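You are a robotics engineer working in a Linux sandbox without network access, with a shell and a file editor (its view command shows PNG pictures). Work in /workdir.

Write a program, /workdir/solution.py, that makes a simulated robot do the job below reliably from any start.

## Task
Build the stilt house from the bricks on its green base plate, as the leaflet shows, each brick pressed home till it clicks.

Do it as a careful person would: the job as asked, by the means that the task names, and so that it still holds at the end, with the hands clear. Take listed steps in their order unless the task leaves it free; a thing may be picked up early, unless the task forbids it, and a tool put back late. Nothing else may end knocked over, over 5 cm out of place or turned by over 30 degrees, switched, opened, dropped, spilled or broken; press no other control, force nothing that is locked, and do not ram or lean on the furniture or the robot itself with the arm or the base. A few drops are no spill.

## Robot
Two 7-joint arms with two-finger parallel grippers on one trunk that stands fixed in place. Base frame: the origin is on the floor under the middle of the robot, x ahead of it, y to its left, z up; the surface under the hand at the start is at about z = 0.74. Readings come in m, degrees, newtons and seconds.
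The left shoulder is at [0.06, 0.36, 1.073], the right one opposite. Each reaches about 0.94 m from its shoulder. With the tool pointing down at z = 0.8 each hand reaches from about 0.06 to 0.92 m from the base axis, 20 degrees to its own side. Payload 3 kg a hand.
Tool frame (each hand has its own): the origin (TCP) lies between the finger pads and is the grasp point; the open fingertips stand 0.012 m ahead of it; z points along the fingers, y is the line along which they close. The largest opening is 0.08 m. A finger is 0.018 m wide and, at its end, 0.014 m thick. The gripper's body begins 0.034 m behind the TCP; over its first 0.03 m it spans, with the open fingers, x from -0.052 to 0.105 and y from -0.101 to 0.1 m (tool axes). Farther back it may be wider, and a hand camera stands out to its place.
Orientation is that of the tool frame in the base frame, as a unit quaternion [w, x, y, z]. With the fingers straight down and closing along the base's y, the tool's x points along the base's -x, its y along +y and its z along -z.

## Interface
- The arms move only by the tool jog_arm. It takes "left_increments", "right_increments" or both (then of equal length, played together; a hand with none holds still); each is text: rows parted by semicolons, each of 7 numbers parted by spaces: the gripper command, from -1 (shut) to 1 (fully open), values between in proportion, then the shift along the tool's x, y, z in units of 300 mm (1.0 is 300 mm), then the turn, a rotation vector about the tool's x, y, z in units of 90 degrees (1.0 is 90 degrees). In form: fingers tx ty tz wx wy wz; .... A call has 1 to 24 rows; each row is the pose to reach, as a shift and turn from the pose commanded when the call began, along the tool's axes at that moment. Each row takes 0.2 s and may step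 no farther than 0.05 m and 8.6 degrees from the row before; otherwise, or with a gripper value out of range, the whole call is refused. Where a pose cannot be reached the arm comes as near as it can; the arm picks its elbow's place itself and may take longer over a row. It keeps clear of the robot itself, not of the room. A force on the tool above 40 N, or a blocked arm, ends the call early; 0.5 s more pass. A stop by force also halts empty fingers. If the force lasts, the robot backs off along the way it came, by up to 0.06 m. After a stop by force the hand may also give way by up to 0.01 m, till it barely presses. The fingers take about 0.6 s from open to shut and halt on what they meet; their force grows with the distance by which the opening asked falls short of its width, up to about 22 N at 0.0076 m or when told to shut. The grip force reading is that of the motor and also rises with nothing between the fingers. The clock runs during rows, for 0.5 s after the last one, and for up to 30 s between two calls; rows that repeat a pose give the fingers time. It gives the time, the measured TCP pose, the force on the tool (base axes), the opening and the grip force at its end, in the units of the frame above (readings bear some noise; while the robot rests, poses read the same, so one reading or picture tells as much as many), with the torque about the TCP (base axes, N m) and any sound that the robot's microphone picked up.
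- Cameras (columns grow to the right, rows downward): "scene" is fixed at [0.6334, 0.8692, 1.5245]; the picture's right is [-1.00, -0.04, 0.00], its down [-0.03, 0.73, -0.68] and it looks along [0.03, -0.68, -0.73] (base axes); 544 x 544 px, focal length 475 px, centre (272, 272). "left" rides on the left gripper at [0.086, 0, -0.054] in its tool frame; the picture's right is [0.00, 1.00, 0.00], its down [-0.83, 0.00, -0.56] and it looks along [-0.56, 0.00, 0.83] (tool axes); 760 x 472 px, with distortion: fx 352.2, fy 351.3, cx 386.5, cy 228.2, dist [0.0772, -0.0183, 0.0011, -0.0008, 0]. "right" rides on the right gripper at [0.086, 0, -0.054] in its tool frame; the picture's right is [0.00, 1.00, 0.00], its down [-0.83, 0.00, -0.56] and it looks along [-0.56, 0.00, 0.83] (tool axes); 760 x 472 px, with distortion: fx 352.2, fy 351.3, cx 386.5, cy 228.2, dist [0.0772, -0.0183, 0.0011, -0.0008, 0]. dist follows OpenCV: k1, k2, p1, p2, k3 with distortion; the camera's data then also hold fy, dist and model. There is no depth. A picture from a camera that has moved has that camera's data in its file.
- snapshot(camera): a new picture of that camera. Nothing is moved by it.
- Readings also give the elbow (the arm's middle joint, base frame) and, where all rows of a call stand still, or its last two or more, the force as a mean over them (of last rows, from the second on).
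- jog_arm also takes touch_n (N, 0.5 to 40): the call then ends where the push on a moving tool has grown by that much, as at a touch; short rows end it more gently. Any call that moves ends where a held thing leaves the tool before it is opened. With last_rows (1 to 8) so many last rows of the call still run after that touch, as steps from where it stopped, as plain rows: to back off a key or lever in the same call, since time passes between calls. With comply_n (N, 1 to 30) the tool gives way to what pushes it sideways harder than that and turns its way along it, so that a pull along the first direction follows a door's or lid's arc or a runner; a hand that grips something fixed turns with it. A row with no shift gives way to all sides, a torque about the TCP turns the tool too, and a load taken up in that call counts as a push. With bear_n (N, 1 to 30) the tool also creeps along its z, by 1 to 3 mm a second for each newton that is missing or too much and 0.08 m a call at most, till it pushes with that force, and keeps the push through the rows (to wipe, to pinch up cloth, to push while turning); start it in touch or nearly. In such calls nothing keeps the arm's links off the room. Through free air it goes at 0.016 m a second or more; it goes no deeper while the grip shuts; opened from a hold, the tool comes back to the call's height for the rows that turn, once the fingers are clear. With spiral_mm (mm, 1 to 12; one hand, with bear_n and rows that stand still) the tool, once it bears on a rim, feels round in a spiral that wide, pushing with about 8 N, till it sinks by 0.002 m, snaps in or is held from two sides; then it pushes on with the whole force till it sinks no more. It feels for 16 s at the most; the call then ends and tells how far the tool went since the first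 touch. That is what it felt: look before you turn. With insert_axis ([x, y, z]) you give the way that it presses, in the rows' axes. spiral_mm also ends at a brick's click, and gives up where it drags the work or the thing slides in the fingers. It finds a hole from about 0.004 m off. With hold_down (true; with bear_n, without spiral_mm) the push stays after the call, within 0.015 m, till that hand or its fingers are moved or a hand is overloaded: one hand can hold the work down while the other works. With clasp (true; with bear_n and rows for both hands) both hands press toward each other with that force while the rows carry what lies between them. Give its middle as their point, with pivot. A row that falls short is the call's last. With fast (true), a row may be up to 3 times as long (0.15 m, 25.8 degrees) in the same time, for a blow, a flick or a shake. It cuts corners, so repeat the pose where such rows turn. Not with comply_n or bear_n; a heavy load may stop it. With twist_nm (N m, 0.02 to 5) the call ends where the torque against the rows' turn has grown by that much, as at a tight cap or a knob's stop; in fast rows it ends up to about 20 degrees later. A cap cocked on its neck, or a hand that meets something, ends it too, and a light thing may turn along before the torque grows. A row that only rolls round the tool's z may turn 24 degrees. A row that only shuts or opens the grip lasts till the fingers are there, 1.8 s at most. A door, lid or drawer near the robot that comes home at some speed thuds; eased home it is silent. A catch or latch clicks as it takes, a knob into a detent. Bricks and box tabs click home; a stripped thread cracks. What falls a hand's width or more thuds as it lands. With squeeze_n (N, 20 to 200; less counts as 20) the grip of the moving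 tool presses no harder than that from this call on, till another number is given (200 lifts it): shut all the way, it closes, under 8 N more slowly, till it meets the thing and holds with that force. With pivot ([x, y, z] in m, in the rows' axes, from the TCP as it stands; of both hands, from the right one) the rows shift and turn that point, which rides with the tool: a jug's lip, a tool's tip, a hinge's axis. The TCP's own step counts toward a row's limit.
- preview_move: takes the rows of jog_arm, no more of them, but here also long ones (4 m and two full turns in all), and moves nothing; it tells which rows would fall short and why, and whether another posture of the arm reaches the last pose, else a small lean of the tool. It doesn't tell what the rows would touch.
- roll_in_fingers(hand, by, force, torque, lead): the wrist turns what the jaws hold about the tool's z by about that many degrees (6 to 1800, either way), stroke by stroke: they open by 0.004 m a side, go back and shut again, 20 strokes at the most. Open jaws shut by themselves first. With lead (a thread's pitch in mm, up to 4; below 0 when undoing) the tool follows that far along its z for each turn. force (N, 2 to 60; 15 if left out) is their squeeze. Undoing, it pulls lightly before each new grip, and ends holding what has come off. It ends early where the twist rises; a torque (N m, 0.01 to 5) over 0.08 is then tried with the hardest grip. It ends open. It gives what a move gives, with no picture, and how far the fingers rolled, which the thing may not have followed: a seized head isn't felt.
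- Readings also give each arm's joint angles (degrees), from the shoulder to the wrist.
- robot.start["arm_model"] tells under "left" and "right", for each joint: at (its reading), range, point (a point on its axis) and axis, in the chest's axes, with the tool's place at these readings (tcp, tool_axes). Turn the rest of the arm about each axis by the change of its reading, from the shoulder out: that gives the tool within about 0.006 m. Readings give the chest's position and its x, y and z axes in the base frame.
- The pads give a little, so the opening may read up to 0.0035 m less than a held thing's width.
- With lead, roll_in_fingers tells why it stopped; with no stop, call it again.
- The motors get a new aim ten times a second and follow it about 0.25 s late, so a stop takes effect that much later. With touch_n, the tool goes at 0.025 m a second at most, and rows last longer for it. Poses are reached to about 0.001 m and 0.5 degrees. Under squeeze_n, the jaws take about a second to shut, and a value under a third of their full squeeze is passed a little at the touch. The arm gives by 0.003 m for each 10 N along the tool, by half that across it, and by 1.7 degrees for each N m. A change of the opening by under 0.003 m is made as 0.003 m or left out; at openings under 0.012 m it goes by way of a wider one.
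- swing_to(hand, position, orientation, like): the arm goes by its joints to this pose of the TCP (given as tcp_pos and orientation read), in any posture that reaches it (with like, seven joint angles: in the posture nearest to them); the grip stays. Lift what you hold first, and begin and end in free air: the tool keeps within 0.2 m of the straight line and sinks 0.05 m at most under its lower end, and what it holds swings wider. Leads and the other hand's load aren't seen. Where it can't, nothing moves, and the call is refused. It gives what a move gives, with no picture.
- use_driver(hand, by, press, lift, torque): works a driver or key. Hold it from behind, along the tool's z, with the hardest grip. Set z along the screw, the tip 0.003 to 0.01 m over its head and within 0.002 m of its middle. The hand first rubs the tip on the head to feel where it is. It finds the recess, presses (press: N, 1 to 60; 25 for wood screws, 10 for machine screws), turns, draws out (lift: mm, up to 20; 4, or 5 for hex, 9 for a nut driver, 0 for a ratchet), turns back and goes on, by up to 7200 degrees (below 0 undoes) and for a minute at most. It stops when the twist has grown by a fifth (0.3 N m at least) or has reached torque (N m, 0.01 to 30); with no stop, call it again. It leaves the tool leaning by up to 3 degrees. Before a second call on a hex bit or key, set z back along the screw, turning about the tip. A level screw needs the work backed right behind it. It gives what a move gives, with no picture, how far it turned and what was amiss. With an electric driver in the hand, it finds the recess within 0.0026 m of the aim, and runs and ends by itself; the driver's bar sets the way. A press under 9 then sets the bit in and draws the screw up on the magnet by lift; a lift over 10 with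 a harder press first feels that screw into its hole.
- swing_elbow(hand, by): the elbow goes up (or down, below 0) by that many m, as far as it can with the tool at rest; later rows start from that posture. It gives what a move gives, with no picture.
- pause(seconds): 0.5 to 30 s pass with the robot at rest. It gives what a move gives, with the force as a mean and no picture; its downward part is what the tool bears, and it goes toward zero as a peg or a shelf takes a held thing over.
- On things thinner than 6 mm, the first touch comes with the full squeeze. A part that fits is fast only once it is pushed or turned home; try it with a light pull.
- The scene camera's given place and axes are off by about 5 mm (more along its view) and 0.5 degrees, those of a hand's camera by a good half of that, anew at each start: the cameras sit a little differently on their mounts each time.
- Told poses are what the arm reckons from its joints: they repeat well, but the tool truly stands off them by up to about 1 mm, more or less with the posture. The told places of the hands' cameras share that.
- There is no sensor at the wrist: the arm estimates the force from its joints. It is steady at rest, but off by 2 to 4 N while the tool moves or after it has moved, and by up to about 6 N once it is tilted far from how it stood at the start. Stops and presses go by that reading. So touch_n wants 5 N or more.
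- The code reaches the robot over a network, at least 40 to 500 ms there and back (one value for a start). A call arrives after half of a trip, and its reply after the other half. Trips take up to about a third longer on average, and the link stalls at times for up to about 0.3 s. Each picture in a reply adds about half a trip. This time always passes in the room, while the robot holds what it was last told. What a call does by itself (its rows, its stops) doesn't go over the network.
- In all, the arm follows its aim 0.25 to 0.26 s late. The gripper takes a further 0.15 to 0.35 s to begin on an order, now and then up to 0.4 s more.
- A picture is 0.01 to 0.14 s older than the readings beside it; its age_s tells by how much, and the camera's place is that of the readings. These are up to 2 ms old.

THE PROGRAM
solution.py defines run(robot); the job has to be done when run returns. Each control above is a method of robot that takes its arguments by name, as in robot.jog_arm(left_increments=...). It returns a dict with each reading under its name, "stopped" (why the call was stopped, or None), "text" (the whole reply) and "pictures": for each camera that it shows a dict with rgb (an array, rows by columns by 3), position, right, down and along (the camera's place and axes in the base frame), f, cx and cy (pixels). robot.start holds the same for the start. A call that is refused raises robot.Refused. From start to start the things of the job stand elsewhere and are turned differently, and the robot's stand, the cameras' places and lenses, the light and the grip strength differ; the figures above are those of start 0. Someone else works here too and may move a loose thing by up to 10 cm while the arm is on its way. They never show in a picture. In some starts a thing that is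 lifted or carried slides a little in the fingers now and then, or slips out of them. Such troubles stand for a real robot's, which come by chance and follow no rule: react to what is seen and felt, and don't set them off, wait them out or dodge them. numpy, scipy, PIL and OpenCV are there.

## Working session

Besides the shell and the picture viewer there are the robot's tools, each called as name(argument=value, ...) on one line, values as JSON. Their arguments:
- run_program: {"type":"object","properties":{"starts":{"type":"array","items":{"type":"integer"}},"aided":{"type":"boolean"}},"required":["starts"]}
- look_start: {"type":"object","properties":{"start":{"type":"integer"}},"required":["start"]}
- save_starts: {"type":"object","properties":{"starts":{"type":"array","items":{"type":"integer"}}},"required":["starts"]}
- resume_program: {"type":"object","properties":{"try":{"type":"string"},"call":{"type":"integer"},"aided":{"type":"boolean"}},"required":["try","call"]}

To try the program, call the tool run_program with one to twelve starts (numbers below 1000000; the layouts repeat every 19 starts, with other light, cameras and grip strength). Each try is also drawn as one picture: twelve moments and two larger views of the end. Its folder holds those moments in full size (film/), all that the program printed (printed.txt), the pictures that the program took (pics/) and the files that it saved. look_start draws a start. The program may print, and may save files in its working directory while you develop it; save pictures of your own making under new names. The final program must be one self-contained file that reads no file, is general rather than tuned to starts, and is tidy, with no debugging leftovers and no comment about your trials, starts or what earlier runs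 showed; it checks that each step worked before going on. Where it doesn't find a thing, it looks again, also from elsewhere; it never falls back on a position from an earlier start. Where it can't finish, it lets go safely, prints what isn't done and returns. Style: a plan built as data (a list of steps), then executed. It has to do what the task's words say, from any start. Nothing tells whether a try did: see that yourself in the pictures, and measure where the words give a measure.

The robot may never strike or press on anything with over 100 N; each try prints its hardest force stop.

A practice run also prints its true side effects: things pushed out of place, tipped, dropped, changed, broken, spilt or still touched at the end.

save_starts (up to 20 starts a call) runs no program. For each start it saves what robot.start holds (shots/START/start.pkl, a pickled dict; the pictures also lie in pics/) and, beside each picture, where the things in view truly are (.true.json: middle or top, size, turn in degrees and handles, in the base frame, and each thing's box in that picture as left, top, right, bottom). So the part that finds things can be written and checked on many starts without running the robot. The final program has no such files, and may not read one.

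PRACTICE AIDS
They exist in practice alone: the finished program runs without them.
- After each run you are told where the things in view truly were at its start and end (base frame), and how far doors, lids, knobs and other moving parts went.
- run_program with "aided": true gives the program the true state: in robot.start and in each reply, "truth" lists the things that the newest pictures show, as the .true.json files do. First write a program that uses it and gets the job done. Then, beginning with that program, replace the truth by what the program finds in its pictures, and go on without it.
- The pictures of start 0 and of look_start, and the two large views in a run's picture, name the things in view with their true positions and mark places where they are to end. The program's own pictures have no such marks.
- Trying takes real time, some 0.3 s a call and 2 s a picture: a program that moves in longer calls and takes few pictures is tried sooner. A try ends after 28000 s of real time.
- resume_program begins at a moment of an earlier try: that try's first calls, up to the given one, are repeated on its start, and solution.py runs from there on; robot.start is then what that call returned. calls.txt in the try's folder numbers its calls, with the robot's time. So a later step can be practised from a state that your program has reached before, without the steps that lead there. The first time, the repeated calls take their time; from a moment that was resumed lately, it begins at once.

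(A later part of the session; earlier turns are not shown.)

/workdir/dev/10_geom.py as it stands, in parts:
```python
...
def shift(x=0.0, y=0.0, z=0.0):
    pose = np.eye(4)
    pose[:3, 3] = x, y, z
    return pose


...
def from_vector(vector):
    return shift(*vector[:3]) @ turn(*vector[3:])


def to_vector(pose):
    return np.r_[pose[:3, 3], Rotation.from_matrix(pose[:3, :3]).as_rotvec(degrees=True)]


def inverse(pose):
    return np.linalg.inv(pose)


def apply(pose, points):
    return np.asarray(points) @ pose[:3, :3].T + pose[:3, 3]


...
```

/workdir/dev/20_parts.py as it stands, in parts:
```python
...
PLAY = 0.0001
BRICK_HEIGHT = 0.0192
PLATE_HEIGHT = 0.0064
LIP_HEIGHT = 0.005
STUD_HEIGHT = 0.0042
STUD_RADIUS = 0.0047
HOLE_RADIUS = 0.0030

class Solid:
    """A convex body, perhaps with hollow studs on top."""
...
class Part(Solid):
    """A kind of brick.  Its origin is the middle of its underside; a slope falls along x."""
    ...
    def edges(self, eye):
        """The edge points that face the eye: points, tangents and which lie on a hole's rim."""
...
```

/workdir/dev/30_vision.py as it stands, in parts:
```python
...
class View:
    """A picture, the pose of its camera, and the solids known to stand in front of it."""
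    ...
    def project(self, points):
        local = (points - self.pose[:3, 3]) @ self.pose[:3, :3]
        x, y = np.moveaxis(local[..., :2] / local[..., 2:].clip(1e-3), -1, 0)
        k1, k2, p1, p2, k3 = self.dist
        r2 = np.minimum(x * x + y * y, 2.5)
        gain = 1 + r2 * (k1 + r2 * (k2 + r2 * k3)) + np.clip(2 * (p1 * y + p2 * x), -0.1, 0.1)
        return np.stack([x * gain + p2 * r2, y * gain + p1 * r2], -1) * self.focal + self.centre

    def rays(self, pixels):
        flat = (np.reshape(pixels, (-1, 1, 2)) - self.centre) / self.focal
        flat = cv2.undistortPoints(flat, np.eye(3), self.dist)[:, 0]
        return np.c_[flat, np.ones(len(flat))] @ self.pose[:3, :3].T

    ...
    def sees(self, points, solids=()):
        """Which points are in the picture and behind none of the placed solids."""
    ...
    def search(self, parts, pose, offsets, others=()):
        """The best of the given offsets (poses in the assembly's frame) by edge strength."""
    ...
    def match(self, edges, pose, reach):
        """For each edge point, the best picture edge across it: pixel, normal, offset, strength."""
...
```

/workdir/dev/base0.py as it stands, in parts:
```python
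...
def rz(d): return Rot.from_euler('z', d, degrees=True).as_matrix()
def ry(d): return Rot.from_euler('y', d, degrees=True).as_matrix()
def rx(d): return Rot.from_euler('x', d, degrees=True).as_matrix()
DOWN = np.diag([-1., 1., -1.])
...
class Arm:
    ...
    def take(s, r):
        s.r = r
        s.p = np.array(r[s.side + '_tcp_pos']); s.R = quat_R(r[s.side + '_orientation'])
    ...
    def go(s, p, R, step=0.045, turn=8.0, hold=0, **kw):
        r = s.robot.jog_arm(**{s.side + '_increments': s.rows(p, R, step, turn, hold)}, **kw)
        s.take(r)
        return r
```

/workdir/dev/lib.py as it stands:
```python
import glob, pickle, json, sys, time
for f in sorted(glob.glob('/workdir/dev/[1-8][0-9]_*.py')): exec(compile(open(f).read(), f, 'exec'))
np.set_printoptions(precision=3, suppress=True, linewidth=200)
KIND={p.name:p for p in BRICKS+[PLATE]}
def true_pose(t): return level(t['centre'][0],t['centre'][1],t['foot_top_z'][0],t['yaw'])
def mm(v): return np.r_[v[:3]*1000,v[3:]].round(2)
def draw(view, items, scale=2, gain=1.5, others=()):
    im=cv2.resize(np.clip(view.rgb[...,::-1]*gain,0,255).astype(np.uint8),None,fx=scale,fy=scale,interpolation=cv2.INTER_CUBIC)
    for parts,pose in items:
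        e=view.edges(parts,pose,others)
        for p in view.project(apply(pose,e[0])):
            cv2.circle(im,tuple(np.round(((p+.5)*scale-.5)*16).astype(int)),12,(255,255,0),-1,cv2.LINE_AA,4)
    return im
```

View /workdir/tmp/m.png

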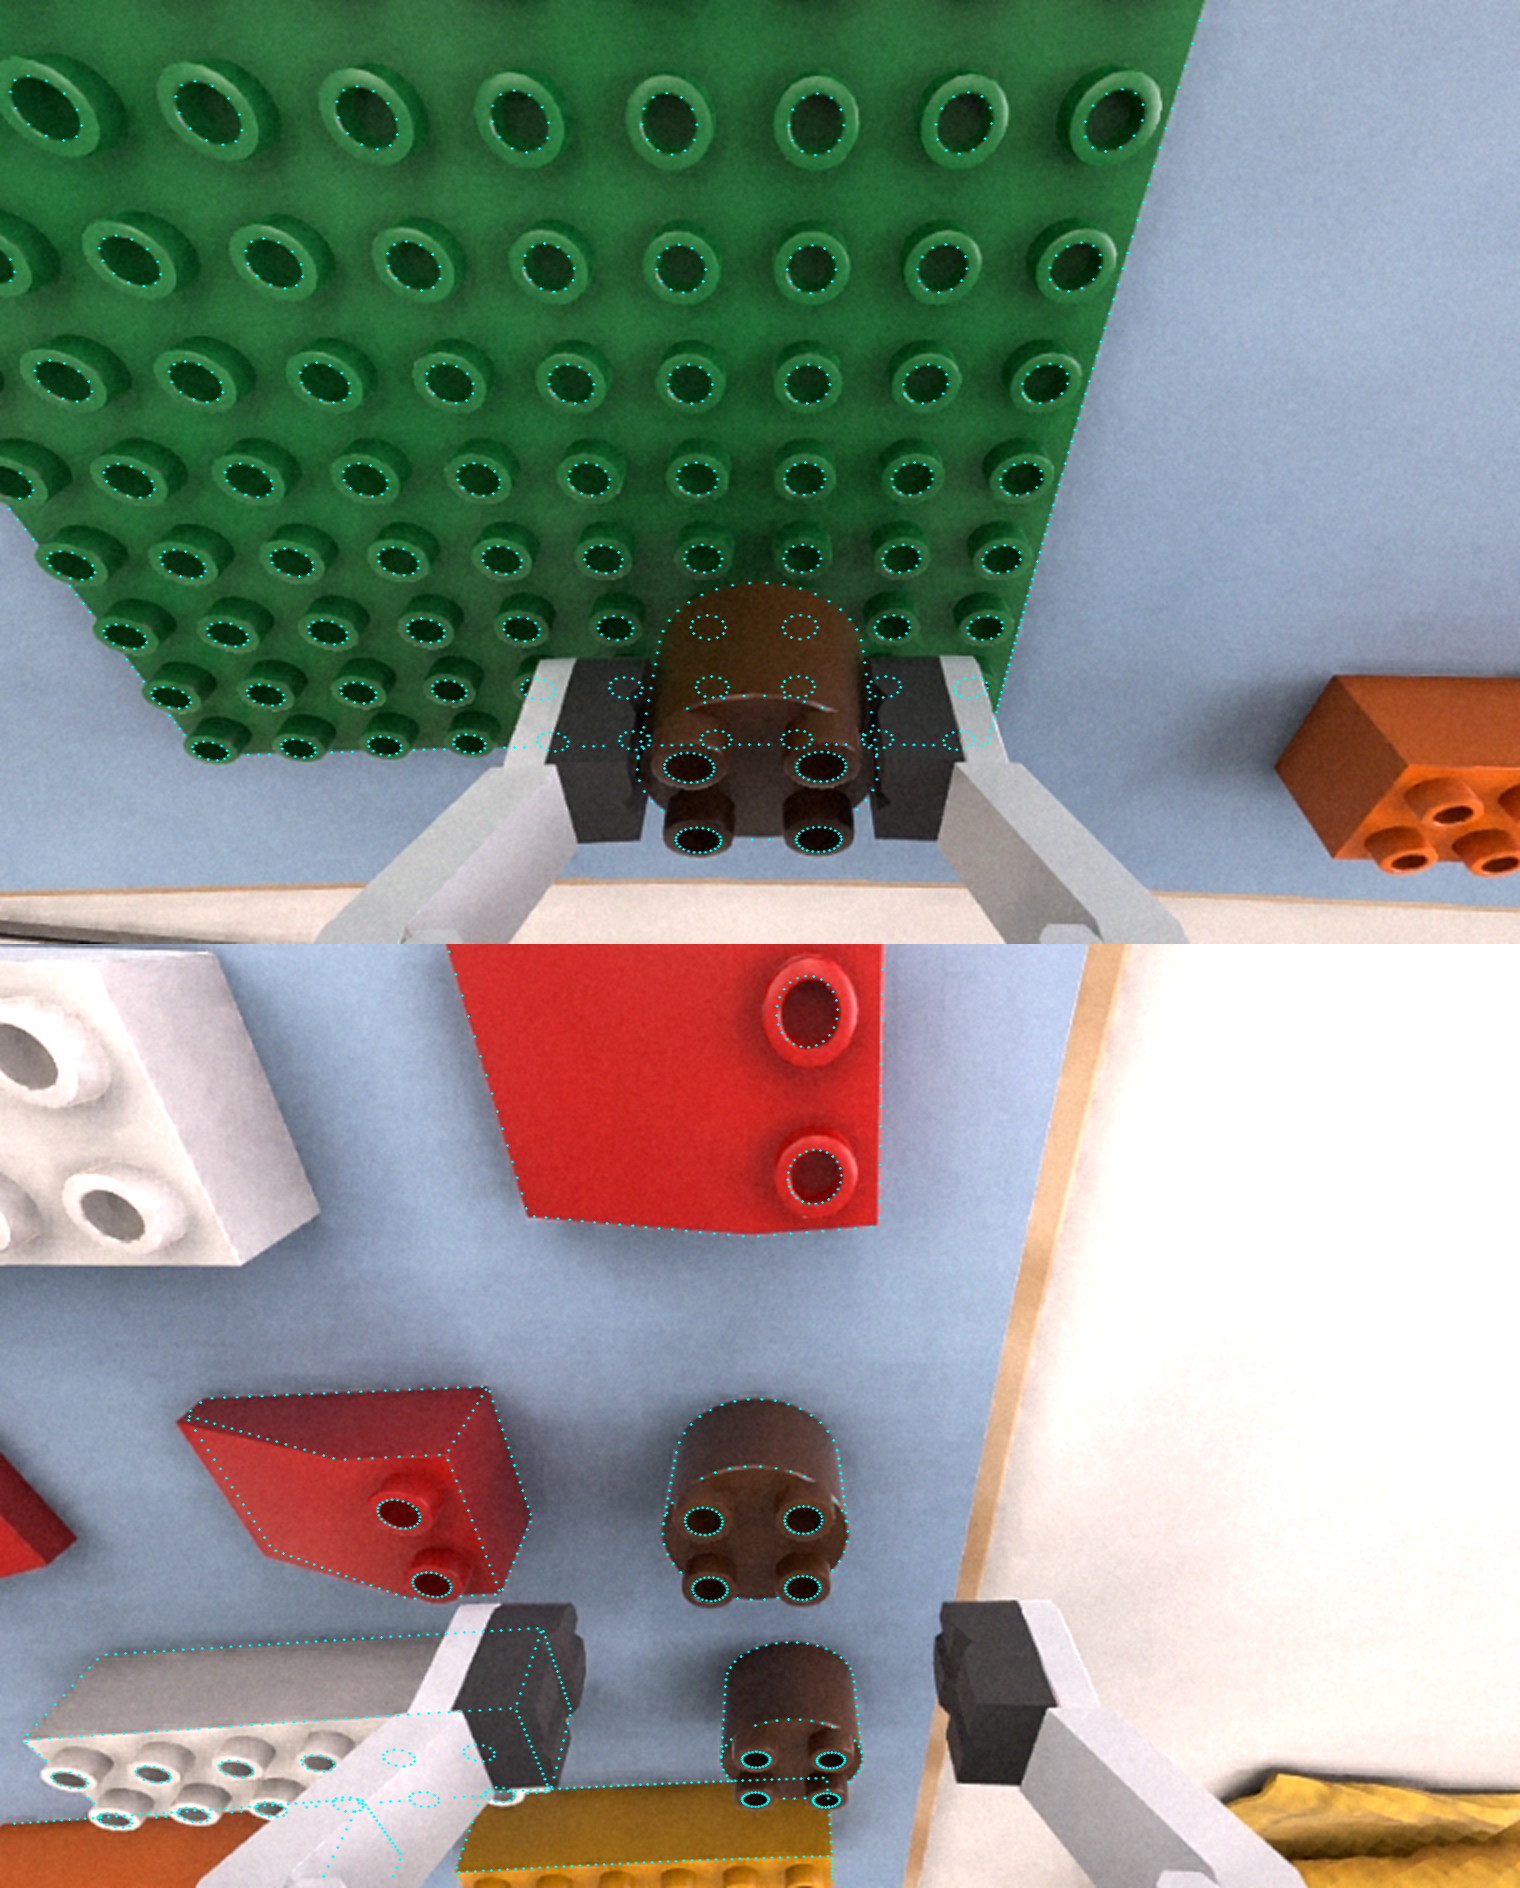

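```bash
cd /workdir && cat dev/base0.py > solution.py; cat >> solution.py <<'E'
def run(robot):
    things = robot.start['truth']
    pl = things[0]
    o = np.array(pl['centre']); z0 = o[2] = pl['foot_top_z'][0]
    Rp = rz(pl['yaw'] + 90)
    L = Arm(robot, 'left')
    out = {}
    def snap(n):
        s = robot.snapshot(camera='left'); out[n] = (s['pictures']['left'], L.p, L.R, s['truth'], L.r['left_opening']); return s['truth']
    def up(h): return np.array([0, 0, h])
    def err(p, R): return np.r_[(L.p - p) * 1000, Rot.from_matrix(L.R @ R.T).as_rotvec(degrees=True)].round(2).tolist()
    k = 0
    for yaw, ty, tx, h in [(0, 0, 0, .08), (-80, 0, 0, .06), (-80, -20, 0, .06), (0, -25, 0, .07), (0, 15, 0, .08), (0, 0, 20, .08), (0,0,-20,.08), (80, 0, 0, .06), (80, -20, 0, .06), (0, 0, 0, .04), (0,0,0,.18)]:
        R = Rp @ rz(yaw) @ ry(-ty) @ rx(tx) @ DOWN
        r = L.go(o + up(h), R, hold=1); print(yaw, ty, r['stopped'], err(o + up(h), R), r['left_joint angles']); snap(f'pl{k}'); k += 1
    L.grip = 0.6
    for idx in (14, 10, 3, 12):
        b = things[idx]; p = np.array([*b['centre'][:2], z0 + 0.055])
        for j, yaw in enumerate((80, 0, -80, -160)):
            R = Rp @ rz(yaw) @ DOWN
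            q = p - R[:, 0] * 0.025
            if j == 0: L.go(q, Rp @ DOWN)
            r = L.go(q, R, hold=1); print(idx, yaw, r['stopped'], err(q, R)); snap(f'b{idx}_{j}')
    R = Rp @ DOWN
    rng = np.random.default_rng(0)
    for p0 in (np.array([0.75, 0.2, 0.82]), np.array([0.83, 0.2, 0.82])):
        L.go(p0 + up(0.05), R)
        for hold in (0, 4):
            L.go(p0 + up(0.03), R)
            L.go(p0, R, hold=hold); print('big', hold, err(p0, R))
            for i in range(2):
                L.take(robot.pause(seconds=0.5)); print(' pause', err(p0, R))
            for i in range(3):
                L.go(p0, R, hold=hold); print(' corr', err(p0, R))
            for i in range(4):
                d = rng.normal(size=3) * 0.0005; p = L.p + d; R1 = L.R
                L.go(p, R1, hold=hold); print(' small', (d * 1000).round(2), err(p, R1))
            for i, st in enumerate((0.045, 0.002, 0.001)):
                for sg in (-1, 1):
                    p = L.p + up(0.006 * sg); R1 = L.R
                    L.go(p, R1, step=st, hold=hold); print(' vertical', st, sg, err(p, R1))
    pickle.dump(out, open('out.pkl', 'wb'))
E
```

```text
(no output)
```

run_program(starts=[0], aided=true)

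```text
start 0: the program ran to its end; ended at 219 s after 128 calls; force stops 0; side effects: none; picture: runs/004_start0/film.png
truly, at the start (base frame, m): green base plate middle [0.747, 0.201, 0.756], turned -82.0 degrees; brown round brick middle [0.729, -0.148, 0.763], turned 95.0 degrees; brown round brick middle [0.715, 0.557, 0.763], turned -85.0 degrees; brown round brick middle [0.647, 0.543, 0.763], turned -84.0 degrees; brown round brick middle [0.785, -0.094, 0.763], turned -81.0 degrees; orange two-by-six brick middle [0.797, 0.403, 0.763], turned 99.0 degrees; orange two-by-six brick middle [0.717, -0.048, 0.763], turned -84.0 degrees; yellow two-by-six brick middle [0.78, 0.528, 0.763], turned -82.0 degrees; yellow two-by-six brick middle [0.659, -0.122, 0.763], turned 98.0 degrees; red two-by-two sloped brick middle [0.783, -0.028, 0.763], turned 93.0 degrees; red two-by-two sloped brick middle [0.704, 0.045, 0.763], turned -84.0 degrees; white two-by-six brick middle [0.722, 0.455, 0.763], turned -82.0 degrees; white two-by-six brick middle [0.594, 0.426, 0.763], turned -84.0 degrees; red two-by-three sloped brick middle [0.653, 0.474, 0.763], turned -82.0 degrees; red two-by-three sloped brick middle [0.665, 0.389, 0.763], turned 100.0 degrees; red two-by-three sloped brick middle [0.58, 0.528, 0.763], turned -80.0 degrees
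truly, at the end (base frame, m): green base plate middle [0.747, 0.201, 0.756], turned -82.0 degrees; brown round brick middle [0.729, -0.148, 0.763], turned 95.0 degrees; brown round brick middle [0.715, 0.557, 0.763], turned -85.0 degrees; brown round brick middle [0.647, 0.543, 0.763], turned -84.0 degrees; brown round brick middle [0.785, -0.094, 0.763], turned -81.0 degrees; orange two-by-six brick middle [0.797, 0.403, 0.763], turned 99.0 degrees; orange two-by-six brick middle [0.717, -0.048, 0.763], turned -84.0 degrees; yellow two-by-six brick middle [0.78, 0.528, 0.763], turned -82.0 degrees; yellow two-by-six brick middle [0.659, -0.122, 0.763], turned 98.0 degrees; red two-by-two sloped brick middle [0.783, -0.028, 0.763], turned 93.0 degrees; red two-by-two sloped brick middle [0.704, 0.045, 0.763], turned -84.0 degrees; white two-by-six brick middle [0.722, 0.455, 0.763], turned -82.0 degrees; white two-by-six brick middle [0.594, 0.426, 0.763], turned -84.0 degrees; red two-by-three sloped brick middle [0.653, 0.474, 0.763], turned -82.0 degrees; red two-by-three sloped brick middle [0.665, 0.389, 0.763], turned 100.0 degrees; red two-by-three sloped brick middle [0.58, 0.528, 0.763], turned -80.0 degrees
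 0.0, 0.0, 0.0]
 vertical 0.001 1 [0.4, 0.0, 0.1, 0.0, 0.0, 0.0]
big 4 [-0.4, -0.1, -0.4, -0.02, 0.23, 0.14]
 pause [-0.4, -0.1, -0.4, -0.02, 0.23, 0.14]
 pause [-0.4, -0.1, -0.4, -0.02, 0.23, 0.14]
 corr [0.2, 0.0, 0.1, -0.02, 0.23, 0.14]
 corr [0.1, 0.2, -0.2, 0.02, -0.34, 0.15]
 corr [0.3, 0.0, 0.2, 0.0, 0.0, -0.2]
 small [-1.16 -0.11 -0.62] [-0.34, 0.11, 0.72, 0.0, 0.0, 0.0]
 small [-0.37 -0.27 -0.16] [0.07, -0.53, -0.84, 0.0, 0.0, 0.0]
 small [ 0.21  0.52 -0.06] [-0.01, 0.28, -0.14, 0.0, 0.0, 0.0]
 small [ 0.68 -0.33  0.18] [-0.18, 0.63, 0.22, 0.0, 0.0, 0.0]
 vertical 0.045 -1 [0.3, 0.0, 0.6, 0.0, 0.0, 0.0]
 vertical 0.045 1 [0.0, -0.2, -0.7, 0.0, 0.0, 0.0]
 vertical 0.002 -1 [-0.1, 0.0, 0.2, 0.0, 0.0, 0.0]
 vertical 0.002 1 [0.1, 0.1, -0.2, 0.0, 0.0, 0.0]
 vertical 0.001 -1 [-0.4, -0.4, 0.0, 0.0, 0.0, 0.0]
 vertical 0.001 1 [0.6, 0.3, -0.1, 0.0, 0.0, 0.0]
big 0 [-0.4, -0.3, 0.2, -0.01, 0.11, 0.26]
 pause [-0.5, -0.3, 0.2, 0.0, 0.0, 0.26]
 pause [-0.5, -0.3, 0.1, 0.0, 0.0, 0.26]
 corr [0.4, -0.2, -0.3, -0.01, 0.11, -0.32]
 corr [0.4, -0.4, 0.7, -0.09, -0.35, 0.26]
 corr [-1.0, 1.1, -0.7, -0.02, 0.23, -0.43]
 small [ 0.45  0.05 -0.37] [0.05, -0.05, 0.57, 0.01, -0.11, 0.23]
 small [-0.46 -0.23  0.11] [0.46, 0.23, -0.11, 0.0, 0.0, 0.0]
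 small [-0.5  -0.1  -0.08] [-0.3, -1.3, 0.28, 0.01, -0.11, -0.0]
 small [0.27 0.11 0.18] [-0.47, -0.01, -0.58, -0.01, 0.11, 0.0]
 vertical 0.045 -1 [0.3, 1.3, 0.2, 0.0, 0.0, 0.0]
 vertical 0.045 1 [0.2, 0.1, 0.0, 0.0, 0.0, 0.0]
 vertical 0.002 -1 [-0.3, -0.2, -0.6, 0.0, 0.0, 0.0]
 vertical 0.002 1 [0.6, -0.2, 0.0, 0.0, 0.0, 0.0]
 vertical 0.001 -1 [-0.2, 0.2, -0.2, 0.0, 0.0, 0.0]
 vertical 0.001 1 [0.0, -0.2, 0.5, 0.01, -0.11, -0.0]
big 4 [0.0, 0.7, -0.6, -0.01, 0.11, 0.26]
 pause [0.0, 0.7, -0.6, -0.01, 0.11, 0.26]
 pause [0.0, 0.7, -0.6, -0.01, 0.11, 0.26]
 corr [0.1, -0.3, 0.5, -0.01, 0.11, 0.26]
 corr [0.1, -0.6, -0.7, -0.01, 0.11, -0.2]
 corr [0.0, 0.4, 0.6, 0.02, -0.34, -0.2]
 small [-0.33 -0.06  0.39] [0.33, 0.06, -0.39, 0.0, 0.0, 0.0]
 small [ 0.75 -0.63  0.76] [-0.75, -0.27, 0.24, 0.0, 0.0, 0.0]
 small [0.67 0.39 0.13] [0.03, 0.41, -0.03, 0.0, 0.0, 0.0]
 small [-0.16  0.73  0.98] [0.16, -0.53, 0.22, 0.0, 0.0, 0.0]
 vertical 0.045 -1 [0.2, -0.1, 0.1, 0.0, 0.0, 0.0]
 vertical 0.045 1 [-0.7, 0.8, -0.3, 0.0, 0.0, 0.0]
 vertical 0.002 -1 [0.0, -0.1, -0.2, 0.0, 0.0, 0.0]
 vertical 0.002 1 [0.1, -0.1, 0.1, 0.0, 0.0, 0.0]
 vertical 0.001 -1 [0.1, 0.1, 0.8, 0.0, 0.0, 0.0]
 vertical 0.001 1 [0.1, -0.3, -0.9, 0.0, 0.0, 0.0]
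```

```bash
cd /workdir && cat runs/004*/printed.txt | cut -c1-200
```

```text
0 0 None [0.4, -0.1, -0.7, 0.0, 0.0, 0.02] [12.1, 44.6, 1.2, 88.5, -1.1, 46.8, 21.6]
-80 0 None [-0.8, 0.5, 0.8, 0.09, -0.07, -0.02] [0.1, 47.8, 15.5, 88.1, -16.0, 46.3, -50.1]
-80 -20 None [0.0, -0.7, -0.1, -0.06, 0.13, -0.04] [11.7, 54.3, 7.5, 72.8, -24.3, 67.2, -43.1]
0 -25 None [0.1, 0.3, -0.5, 0.02, 0.12, 0.1] [8.4, 66.4, 4.7, 47.6, 3.8, 89.7, 18.6]
0 15 None [-0.1, -0.2, 0.7, -0.24, -0.34, 0.17] [17.3, 40.2, -4.3, 101.6, -6.9, 24.1, 28.5]
0 0 None [0.2, 0.5, -0.1, 0.08, 0.25, -0.15] [24.3, 50.4, -9.8, 78.2, -11.9, 61.4, 31.7]
0 0 None [0.2, 0.1, -0.1, 0.16, -0.1, -0.06] [-0.9, 43.6, 12.9, 94.2, 16.6, 38.3, 3.3]
80 0 None [0.2, -0.9, 0.1, 0.0, 0.0, 0.06] [26.4, 48.2, -16.1, 87.5, 16.6, 46.7, 91.9]
80 -20 None [-0.5, 0.3, 0.3, -0.19, 0.1, -0.24] [12.6, 46.5, -3.5, 89.3, 32.1, 46.1, 75.0]
0 0 None [0.2, 0.1, 0.2, -0.12, 0.11, 0.14] [14.4, 48.9, -1.7, 87.3, 2.0, 43.8, 19.9]
0 0 None [-1.1, -0.4, -0.6, 0.36, -0.2, 0.15] [15.0, 35.6, -2.3, 88.2, 1.2, 56.1, 20.7]
14 80 None [-0.27, 0.62, 0.6, 0.32, -0.01, 0.06]
14 0 None [0.14, 0.02, -0.5, -0.25, 0.33, -0.2]
14 -80 None [0.17, -0.52, 0.4, 0.03, -0.16, 0.14]
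14 -160 None [0.07, 0.04, -0.1, -0.08, -0.14, 0.02]
10 80 None [0.23, -0.58, 0.0, 0.09, 0.24, 0.06]
10 0 None [-0.86, -0.18, 0.2, -0.1, -0.24, -0.55]
10 -80 None [0.17, 0.08, -0.7, 0.13, 0.19, 0.14]
10 -160 None [0.17, -0.06, 0.2, -0.08, -0.14, 0.24]
3 80 None [-0.07, 0.42, -1.0, 0.25, 0.24, -0.19]
3 0 None [0.44, -0.58, 0.0, 0.14, -0.33, 0.02]
3 -80 None [-0.53, 0.08, 0.6, 0.16, 0.03, -0.02]
3 -160 None [0.07, -0.36, -0.1, -0.06, 0.22, -0.09]
12 80 None [0.33, -0.28, 0.0, -0.09, -0.24, -0.51]
12 0 None [0.04, -0.18, 0.5, 0.22, 0.13, 0.02]
12 -80 None [-0.43, 0.38, -0.6, -0.04, -0.25, 0.14]
12 -160 None [-0.23, 0.34, 0.7, -0.06, 0.22, -0.09]
big 0 [0.0, 0.7, -0.4, -0.02, 0.34, -0.43]
 pause [-0.3, 0.7, -0.4, 0.09, 0.35, -0.43]
 pause [-0.3, 0.7, -0.4, 0.09, 0.35, -0.43]
 corr [0.3, -0.4, -0.7, 0.01, -0.11, 0.14]
 corr [-0.3, -0.7, 0.5, 0.02, -0.23, 0.14]
 corr [0.3, 0.9, 0.0, -0.02, 0.23, 0.14]
 small [ 0.06 -0.07  0.32] [-0.26, 0.07, -0.42, 0.0, 0.0, 0.0]
 small [ 0.05 -0.27  0.18] [-0.05, 0.27, -0.18, 0.0, 0.0, 0.0]
 small [ 0.65  0.47 -0.35] [0.45, -0.37, 0.25, 0.11, 0.12, -0.0]
 small [-0.63 -0.31  0.02] [-0.17, 0.31, 0.18, -0.11, -0.12, 0.0]
 vertical 0.045 -1 [0.1, -0.1, 0.2, 0.0, 0.0, 0.0]
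 vertical 0.045 1 [-0.1, 0.2, -0.3, 0.0, 0.0, 0.0]
 vertical 0.002 -1 [-0.2, 0.0, 0.3, 0.11, 0.12, -0.0]
 vertical 0.002 1 [0.3, -0.1, 0.3, -0.11, -0.12, 0.0]
 vertical 0.001 -1 [-0.3, 0.0, -0.4, 0.0, 0.0, 0.0]
 vertical 0.001 1 [0.4, 0.0, 0.1, 0.0, 0.0, 0.0]
big 4 [-0.4, -0.1, -0.4, -0.02, 0.23, 0.14]
 pause [-0.4, -0.1, -0.4, -0.02, 0.23, 0.14]
 pause [-0.4, -0.1, -0.4, -0.02, 0.23, 0.14]
 corr [0.2, 0.0, 0.1, -0.02, 0.23, 0.14]
 corr [0.1, 0.2, -0.2, 0.02, -0.34, 0.15]
 corr [0.3, 0.0, 0.2, 0.0, 0.0, -0.2]
 small [-1.16 -0.11 -0.62] [-0.34, 0.11, 0.72, 0.0, 0.0, 0.0]
 small [-0.37 -0.27 -0.16] [0.07, -0.53, -0.84, 0.0, 0.0, 0.0]
 small [ 0.21  0.52 -0.06] [-0.01, 0.28, -0.14, 0.0, 0.0, 0.0]
 small [ 0.68 -0.33  0.18] [-0.18, 0.63, 0.22, 0.0, 0.0, 0.0]
 vertical 0.045 -1 [0.3, 0.0, 0.6, 0.0, 0.0, 0.0]
 vertical 0.045 1 [0.0, -0.2, -0.7, 0.0, 0.0, 0.0]
 vertical 0.002 -1 [-0.1, 0.0, 0.2, 0.0, 0.0, 0.0]
 vertical 0.002 1 [0.1, 0.1, -0.2, 0.0, 0.0, 0.0]
 vertical 0.001 -1 [-0.4, -0.4, 0.0, 0.0, 0.0, 0.0]
 vertical 0.001 1 [0.6, 0.3, -0.1, 0.0, 0.0, 0.0]
big 0 [-0.4, -0.3, 0.2, -0.01, 0.11, 0.26]
 pause [-0.5, -0.3, 0.2, 0.0, 0.0, 0.26]
 pause [-0.5, -0.3, 0.1, 0.0, 0.0, 0.26]
 corr [0.4, -0.2, -0.3, -0.01, 0.11, -0.32]
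 corr [0.4, -0.4, 0.7, -0.09, -0.35, 0.26]
 corr [-1.0, 1.1, -0.7, -0.02, 0.23, -0.43]
 small [ 0.45  0.05 -0.37] [0.05, -0.05, 0.57, 0.01, -0.11, 0.23]
 small [-0.46 -0.23  0.11] [0.46, 0.23, -0.11, 0.0, 0.0, 0.0]
 small [-0.5  -0.1  -0.08] [-0.3, -1.3, 0.28, 0.01, -0.11, -0.0]
 small [0.27 0.11 0.18] [-0.47, -0.01, -0.58, -0.01, 0.11, 0.0]
 vertical 0.045 -1 [0.3, 1.3, 0.2, 0.0, 0.0, 0.0]
 vertical 0.045 1 [0.2, 0.1, 0.0, 0.0, 0.0, 0.0]
 vertical 0.002 -1 [-0.3, -0.2, -0.6, 0.0, 0.0, 0.0]
 vertical 0.002 1 [0.6, -0.2, 0.0, 0.0, 0.0, 0.0]
 vertical 0.001 -1 [-0.2, 0.2, -0.2, 0.0, 0.0, 0.0]
 vertical 0.001 1 [0.0, -0.2, 0.5, 0.01, -0.11, -0.0]
big 4 [0.0, 0.7, -0.6, -0.01, 0.11, 0.26]
 pause [0.0, 0.7, -0.6, -0.01, 0.11, 0.26]
 pause [0.0, 0.7, -0.6, -0.01, 0.11, 0.26]
 corr [0.1, -0.3, 0.5, -0.01, 0.11, 0.26]
 corr [0.1, -0.6, -0.7, -0.01, 0.11, -0.2]
 corr [0.0, 0.4, 0.6, 0.02, -0.34, -0.2]
 small [-0.33 -0.06  0.39] [0.33, 0.06, -0.39, 0.0, 0.0, 0.0]
 small [ 0.75 -0.63  0.76] [-0.75, -0.27, 0.24, 0.0, 0.0, 0.0]
 small [0.67 0.39 0.13] [0.03, 0.41, -0.03, 0.0, 0.0, 0.0]
 small [-0.16  0.73  0.98] [0.16, -0.53, 0.22, 0.0, 0.0, 0.0]
 vertical 0.045 -1 [0.2, -0.1, 0.1, 0.0, 0.0, 0.0]
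 vertical 0.045 1 [-0.7, 0.8, -0.3, 0.0, 0.0, 0.0]
 vertical 0.002 -1 [0.0, -0.1, -0.2, 0.0, 0.0, 0.0]
 vertical 0.002 1 [0.1, -0.1, 0.1, 0.0, 0.0, 0.0]
 vertical 0.001 -1 [0.1, 0.1, 0.8, 0.0, 0.0, 0.0]
 vertical 0.001 1 [0.1, -0.3, -0.9, 0.0, 0.0, 0.0]
```

```bash
cd /workdir && cat > tmp/t2.py <<'E'
exec(open('/workdir/dev/lib.py').read())
o=pickle.load(open('runs/004_start0/out.pkl','rb'))
grid=[shift(x,y) for x in np.arange(-6,7)*.001 for y in np.arange(-6,7)*.001]
I=np.eye(4)
def tool(n):
    T=shift(*o[n][1]);T[:3,:3]=o[n][2];return T
def fingers(T,op):
    out=[]
    for s in (1,-1):
        out.append((Solid(box((-.011,.011),s*(op/2+np.array([-.0005,.017])),(-.012,.0135))),T))
        out.append((Solid(np.r_[box((-.012,.012),s*(op/2+np.array([.008,.018])),[-.003]),box((-.016,.016),s*(op/2+np.array([.015,.04])),[-.04])]),T))
    return out
P=true_pose(o['pl0'][3][0]);parts=[(PLATE,I)]
obs=[]
for k in range(11):
    n=f'pl{k}';v=View(o[n][0],I,fingers(tool(n),o[n][4]))
    f=v.fit(parts,P,[.01,.01,.01,3,3,3],start=v.search(parts,P,grid));f=v.fit(parts,f.pose,[.01,.01,.01,3,3,3])
    print(n,mm(to_vector(inverse(P)@f.pose)),round(f.support,2),f.count, mm(to_vector(inverse(tool(n))@v.told)))
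    obs.append((v.told,inverse(v.pose)@f.pose))
def solve(obs):
    def res(x): return np.concatenate([to_vector(inverse(P@from_vector(x[6:]))@A@from_vector(x[:6])@B)/[.0003,.0003,.0003,.1,.1,.1] for A,B in obs]+[x[:6]/[.003,.003,.003,.4,.4,.4]])
    r=least_squares(res,np.zeros(12),x_scale=([.001]*3+[.3]*3)*2);return r
r=solve(obs);print(mm(r.x[:6]),mm(r.x[6:]));print(r.fun[:-6].reshape(-1,6)*[.3,.3,.3,.1,.1,.1])
C=from_vector(r.x[:6]);np.save('tmp/C0.npy',C);print((P@from_vector(r.x[6:]))[:3,3])
for sub in ([0,1,7],[0,1,3,7],[1,3,7,10],[2,4,8]): r=solve([obs[i] for i in sub]);print(sub,mm(r.x[:6]),mm(r.x[6:]))
# finger mask
ims=[]
for n in ('pl9','b14_0'):
    v=View(o[n][0],C,fingers(tool(n),o[n][4]))
    px=np.stack(np.meshgrid(np.arange(0,760,4),np.arange(250,472,4)),-1).reshape(-1,2).astype(float)
    seen=v.sees(v.pose[:3,3]+v.rays(px)*.3)
    im=v.rgb[...,::-1].copy()
    for p in px[~seen].astype(int): im[p[1],p[0]]=(0,0,255)
    ims.append(im[250:])
cv2.imwrite('tmp/m.png',cv2.resize(np.vstack(ims),None,fx=1.6,fy=1.6))
E
python3 tmp/t2.py
```

```text
pl0 [ 4.09 -0.76 -1.04 -0.41 -0.38  0.3 ] 1.0 1348 [ 86.15  -0.07 -54.7  -26.77 -27.    87.04]
pl1 [ 1.5  -2.53 -0.58 -0.19  0.25  0.31] 0.95 1343 [ 85.83  -0.15 -54.8  -26.97 -26.9   86.91]
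pl2 [ 1.34 -2.97 -0.69 -0.1   0.28  0.35] 1.0 1267 [ 86.04  -0.21 -54.47 -26.82 -26.9   87.01]
pl3 [ 4.11 -1.13 -0.49 -0.36 -0.28  0.37] 1.0 1316 [ 86.41  -0.23 -55.25 -26.74 -27.05  87.04]
pl4 [ 4.09 -0.55 -0.72 -0.42 -0.4   0.22] 0.98 1223 [ 85.71  -0.35 -54.75 -26.77 -26.85  87.05]
pl5 [ 3.93 -0.94 -1.48 -0.33 -0.36  0.47] 0.97 1302 [ 86.23  -0.28 -54.88 -26.69 -26.93  87.  ]
pl6 [ 4.32 -0.94  0.24 -0.43 -0.41  0.11] 0.98 1276 [ 86.15  -0.74 -54.69 -26.68 -26.88  86.98]
pl7 [ 2.49  2.27 -0.83  0.12 -0.57  0.33] 0.98 1324 [ 86.04  -0.32 -54.6  -26.75 -26.71  87.13]
pl8 [ 2.66  2.06 -0.64  0.06 -0.54  0.38] 0.98 1274 [ 85.83  -0.28 -54.53 -26.7  -26.77  87.06]
pl9 [ 3.61 -0.43 -0.43 -0.37 -0.31  0.32] 0.94 1277 [ 86.07  -0.03 -54.52 -26.83 -26.87  87.02]
pl10 [ 4.69 -1.59 -1.04 -0.52 -0.49  0.29] 0.99 1423 [ 85.88  -0.08 -55.58 -26.7  -26.84  87.  ]
[ 2.35 -0.25 -0.29 -0.43  0.08  0.24] [ 1.55 -0.2  -0.    0.03 -0.16  0.14]
[[-0.062  0.079 -0.322 -0.01  -0.018 -0.002]
 [-0.003  0.241  0.169  0.056  0.019  0.002]
 [ 0.088 -0.224 -0.011  0.079  0.036 -0.013]
 [ 0.095 -0.061  0.142  0.041 -0.004 -0.004]
 [-0.108  0.099 -0.018 -0.018 -0.006 -0.021]
 [ 0.173 -0.212 -0.011 -0.007 -0.009  0.03 ]
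 [ 0.063 -0.058  0.131  0.004 -0.051 -0.037]
 [ 0.014  0.07  -0.094 -0.036  0.044  0.031]
 [-0.056 -0.029  0.024 -0.028  0.065  0.014]
 [-0.394  0.105  0.293  0.035  0.051  0.018]
 [ 0.19  -0.011 -0.303 -0.116 -0.127 -0.018]]
[0.747 0.199 0.751]
[0, 1, 7] [ 2.   -0.26 -0.17 -0.41  0.17  0.05] [ 1.58 -0.06 -0.21  0.02 -0.15  0.37]
[0, 1, 3, 7] [ 2.14  0.1  -0.63 -0.41  0.13  0.11] [ 1.59 -0.05  0.4   0.03 -0.15  0.29]
[1, 3, 7, 10] [ 2.25  0.01 -0.54 -0.43  0.1   0.21] [ 1.64 -0.07  0.31  0.01 -0.17  0.19]
[2, 4, 8] [ 2.5  -0.21 -0.53 -0.41  0.04  0.26] [ 1.5  -0.33  0.21  0.03 -0.13  0.11]
```

View /workdir/tmp/m.png

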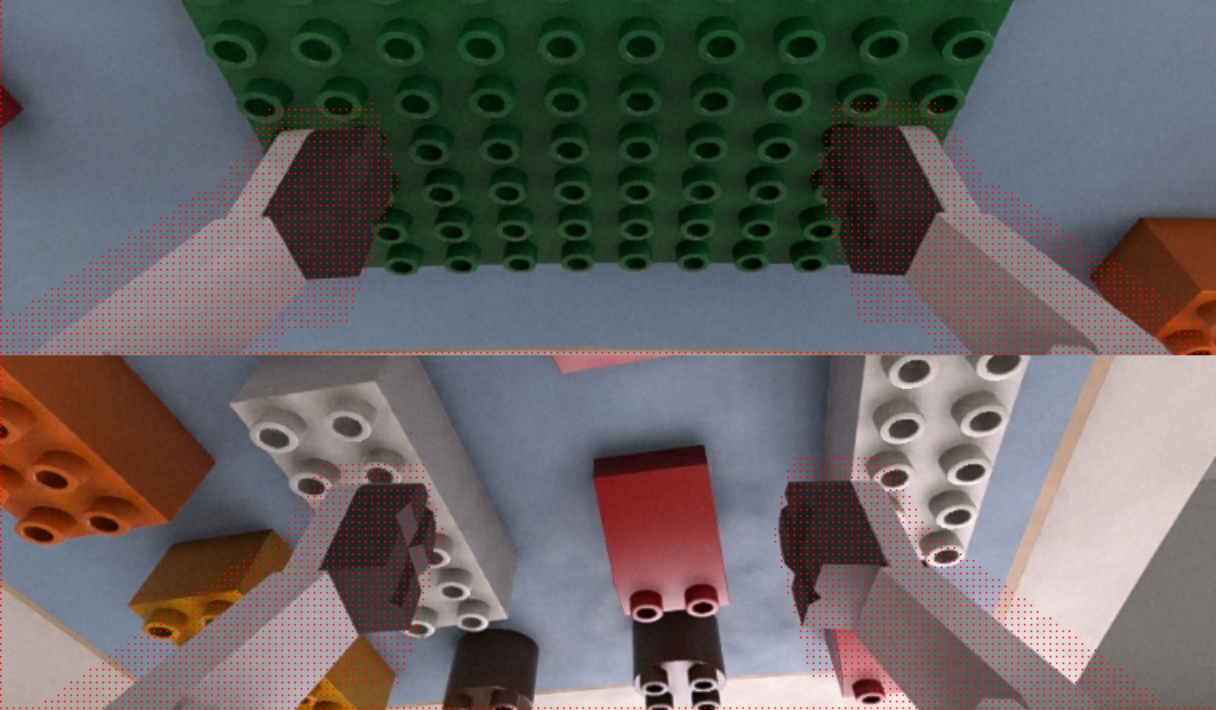

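```bash
cd /workdir && cat > tmp/t3.py <<'E'
exec(open('/workdir/tmp/t2.py').read().split("P=true_pose")[0])
C=np.load('tmp/C0.npy')
g=globals()
def run(prefix,idx,mk,names,views):
    t=o['pl0'][3][idx];P=true_pose(t)
    vs=[View(o[n][0],C,fingers(tool(n),o[n][4])) for n in views]
    k=mk();poses=[v.fit([(k,I)],P,[.003,.003,.002,.2,.2,2],start=v.search([(k,I)],P,grid)).pose for v in vs]
    for rep in range(2):
      for name,step in names:
        base=g[name];cs=[];xs=np.arange(-4,5)*step
        for d in xs:
            g[name]=base+d;k=mk();c=0
            for v,p in zip(vs,poses):
                f=v.fit([(k,I)],p,[.003,.003,.002,.2,.2,2],reaches=(3,2,2,2))
                e=v.edges([(k,I)],f.pose);_,_,off,s=v.match(e,f.pose,4)
                c+=np.sum(s*np.log(1+(off/.5)**2))/s.sum()
            cs.append(c/len(vs))
        g[name]=base+xs[np.argmin(cs)]
        if rep: print(prefix,name,round(g[name]*1000,2),np.round(cs,3))
    return vs,poses,mk()
D=dict(PLAY=PLAY,STUD_HEIGHT=STUD_HEIGHT,BRICK_HEIGHT=BRICK_HEIGHT)
run('plate',0,lambda:Part('','',10,10,height=PLATE_HEIGHT),[('HOLE_RADIUS',5e-5),('STUD_HEIGHT',1e-4),('PLATE_HEIGHT',1e-4),('PLAY',5e-5)],['pl0','pl1','pl3','pl7','pl5']);g.update(D)
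B=[('HOLE_RADIUS',5e-5),('STUD_HEIGHT',1e-4),('BRICK_HEIGHT',1e-4),('PLAY',5e-5)]
run('white',12,lambda:Part('','',6,2,height=BRICK_HEIGHT),B,[f'b12_{j}' for j in range(4)]);g.update(D)
run('round',3,lambda:Part('','',2,2,'round',height=BRICK_HEIGHT),B,[f'b3_{j}' for j in range(4)]);g.update(D)
ims=[]
for idx,n in((14,3),(10,2)):
    vs,ps,k=run(f's{n}',idx,lambda:Part('','',n,2,'slope',height=BRICK_HEIGHT),[('LIP_HEIGHT',3e-4)]+B,[f'b{idx}_{j}' for j in range(4)])
    row=[]
    for v,p in zip(vs,ps):
        p=v.fit([(k,I)],p,[.003,.003,.002,.2,.2,2]).pose
        c=(v.project(apply(p,[0,0,.01]))*2).astype(int);im=draw(v,[([(k,I)],p)],gain=1.2);row.append(im[c[1]-150:c[1]+150,c[0]-180:c[0]+180])
    ims.append(np.hstack(row));g.update(D)
cv2.imwrite('tmp/m.png',np.vstack(ims))
E
time python3 tmp/t3.py
```

```text
plate HOLE_RADIUS 2.85 [0.622 0.497 0.394 0.326 0.312 0.359 0.462 0.608 0.774]
plate STUD_HEIGHT 4.3 [0.321 0.306 0.299 0.301 0.312 0.329 0.352 0.377 0.401]
plate PLATE_HEIGHT 6.0 [0.297 0.298 0.298 0.299 0.299 0.299 0.299 0.299 0.299]
plate PLAY 0.3 [0.375 0.35  0.327 0.31  0.297 0.289 0.287 0.291 0.301]
white HOLE_RADIUS 2.85 [0.598 0.461 0.332 0.23  0.172 0.181 0.251 0.364 0.497]
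white STUD_HEIGHT 4.2 [0.249 0.205 0.175 0.165 0.172 0.201 0.248 0.302 0.365]
white BRICK_HEIGHT 18.8 [0.188 0.179 0.172 0.167 0.165 0.165 0.167 0.173 0.181]
white PLAY 0.25 [0.399 0.317 0.246 0.194 0.165 0.16  0.183 0.23  0.294]
round HOLE_RADIUS 2.85 [0.861 0.704 0.569 0.481 0.461 0.514 0.624 0.773 0.929]
round STUD_HEIGHT 4.3 [0.489 0.463 0.454 0.458 0.461 0.476 0.492 0.509 0.528]
round BRICK_HEIGHT 19.2 [0.492 0.488 0.472 0.463 0.454 0.453 0.453 0.452 0.45 ]
round PLAY 0.35 [0.549 0.517 0.49  0.467 0.45  0.446 0.449 0.459 0.459]
s3 LIP_HEIGHT 6.8 [0.448 0.384 0.315 0.248 0.201 0.169 0.169 0.203 0.259]
s3 HOLE_RADIUS 2.85 [0.414 0.331 0.255 0.197 0.169 0.181 0.227 0.297 0.379]
s3 STUD_HEIGHT 4.3 [0.273 0.233 0.198 0.176 0.169 0.177 0.198 0.234 0.278]
s3 BRICK_HEIGHT 19.2 [0.213 0.196 0.185 0.176 0.169 0.168 0.17  0.177 0.186]
s3 PLAY 0.25 [0.293 0.247 0.21  0.182 0.168 0.164 0.173 0.192 0.225]
s2 LIP_HEIGHT 6.8 [0.482 0.408 0.329 0.261 0.219 0.226 0.27  0.342 0.414]
s2 HOLE_RADIUS 2.85 [0.46  0.373 0.295 0.238 0.219 0.24  0.289 0.361 0.441]
s2 STUD_HEIGHT 4.3 [0.264 0.24  0.224 0.216 0.219 0.237 0.265 0.303 0.345]
s2 BRICK_HEIGHT 19.0 [0.239 0.223 0.216 0.213 0.216 0.223 0.237 0.257 0.282]
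s2 PLAY 0.3 [0.336 0.294 0.26  0.232 0.213 0.203 0.205 0.217 0.239]
real	0m19.510s
user	0m19.568s
sys	0m0.112s
```

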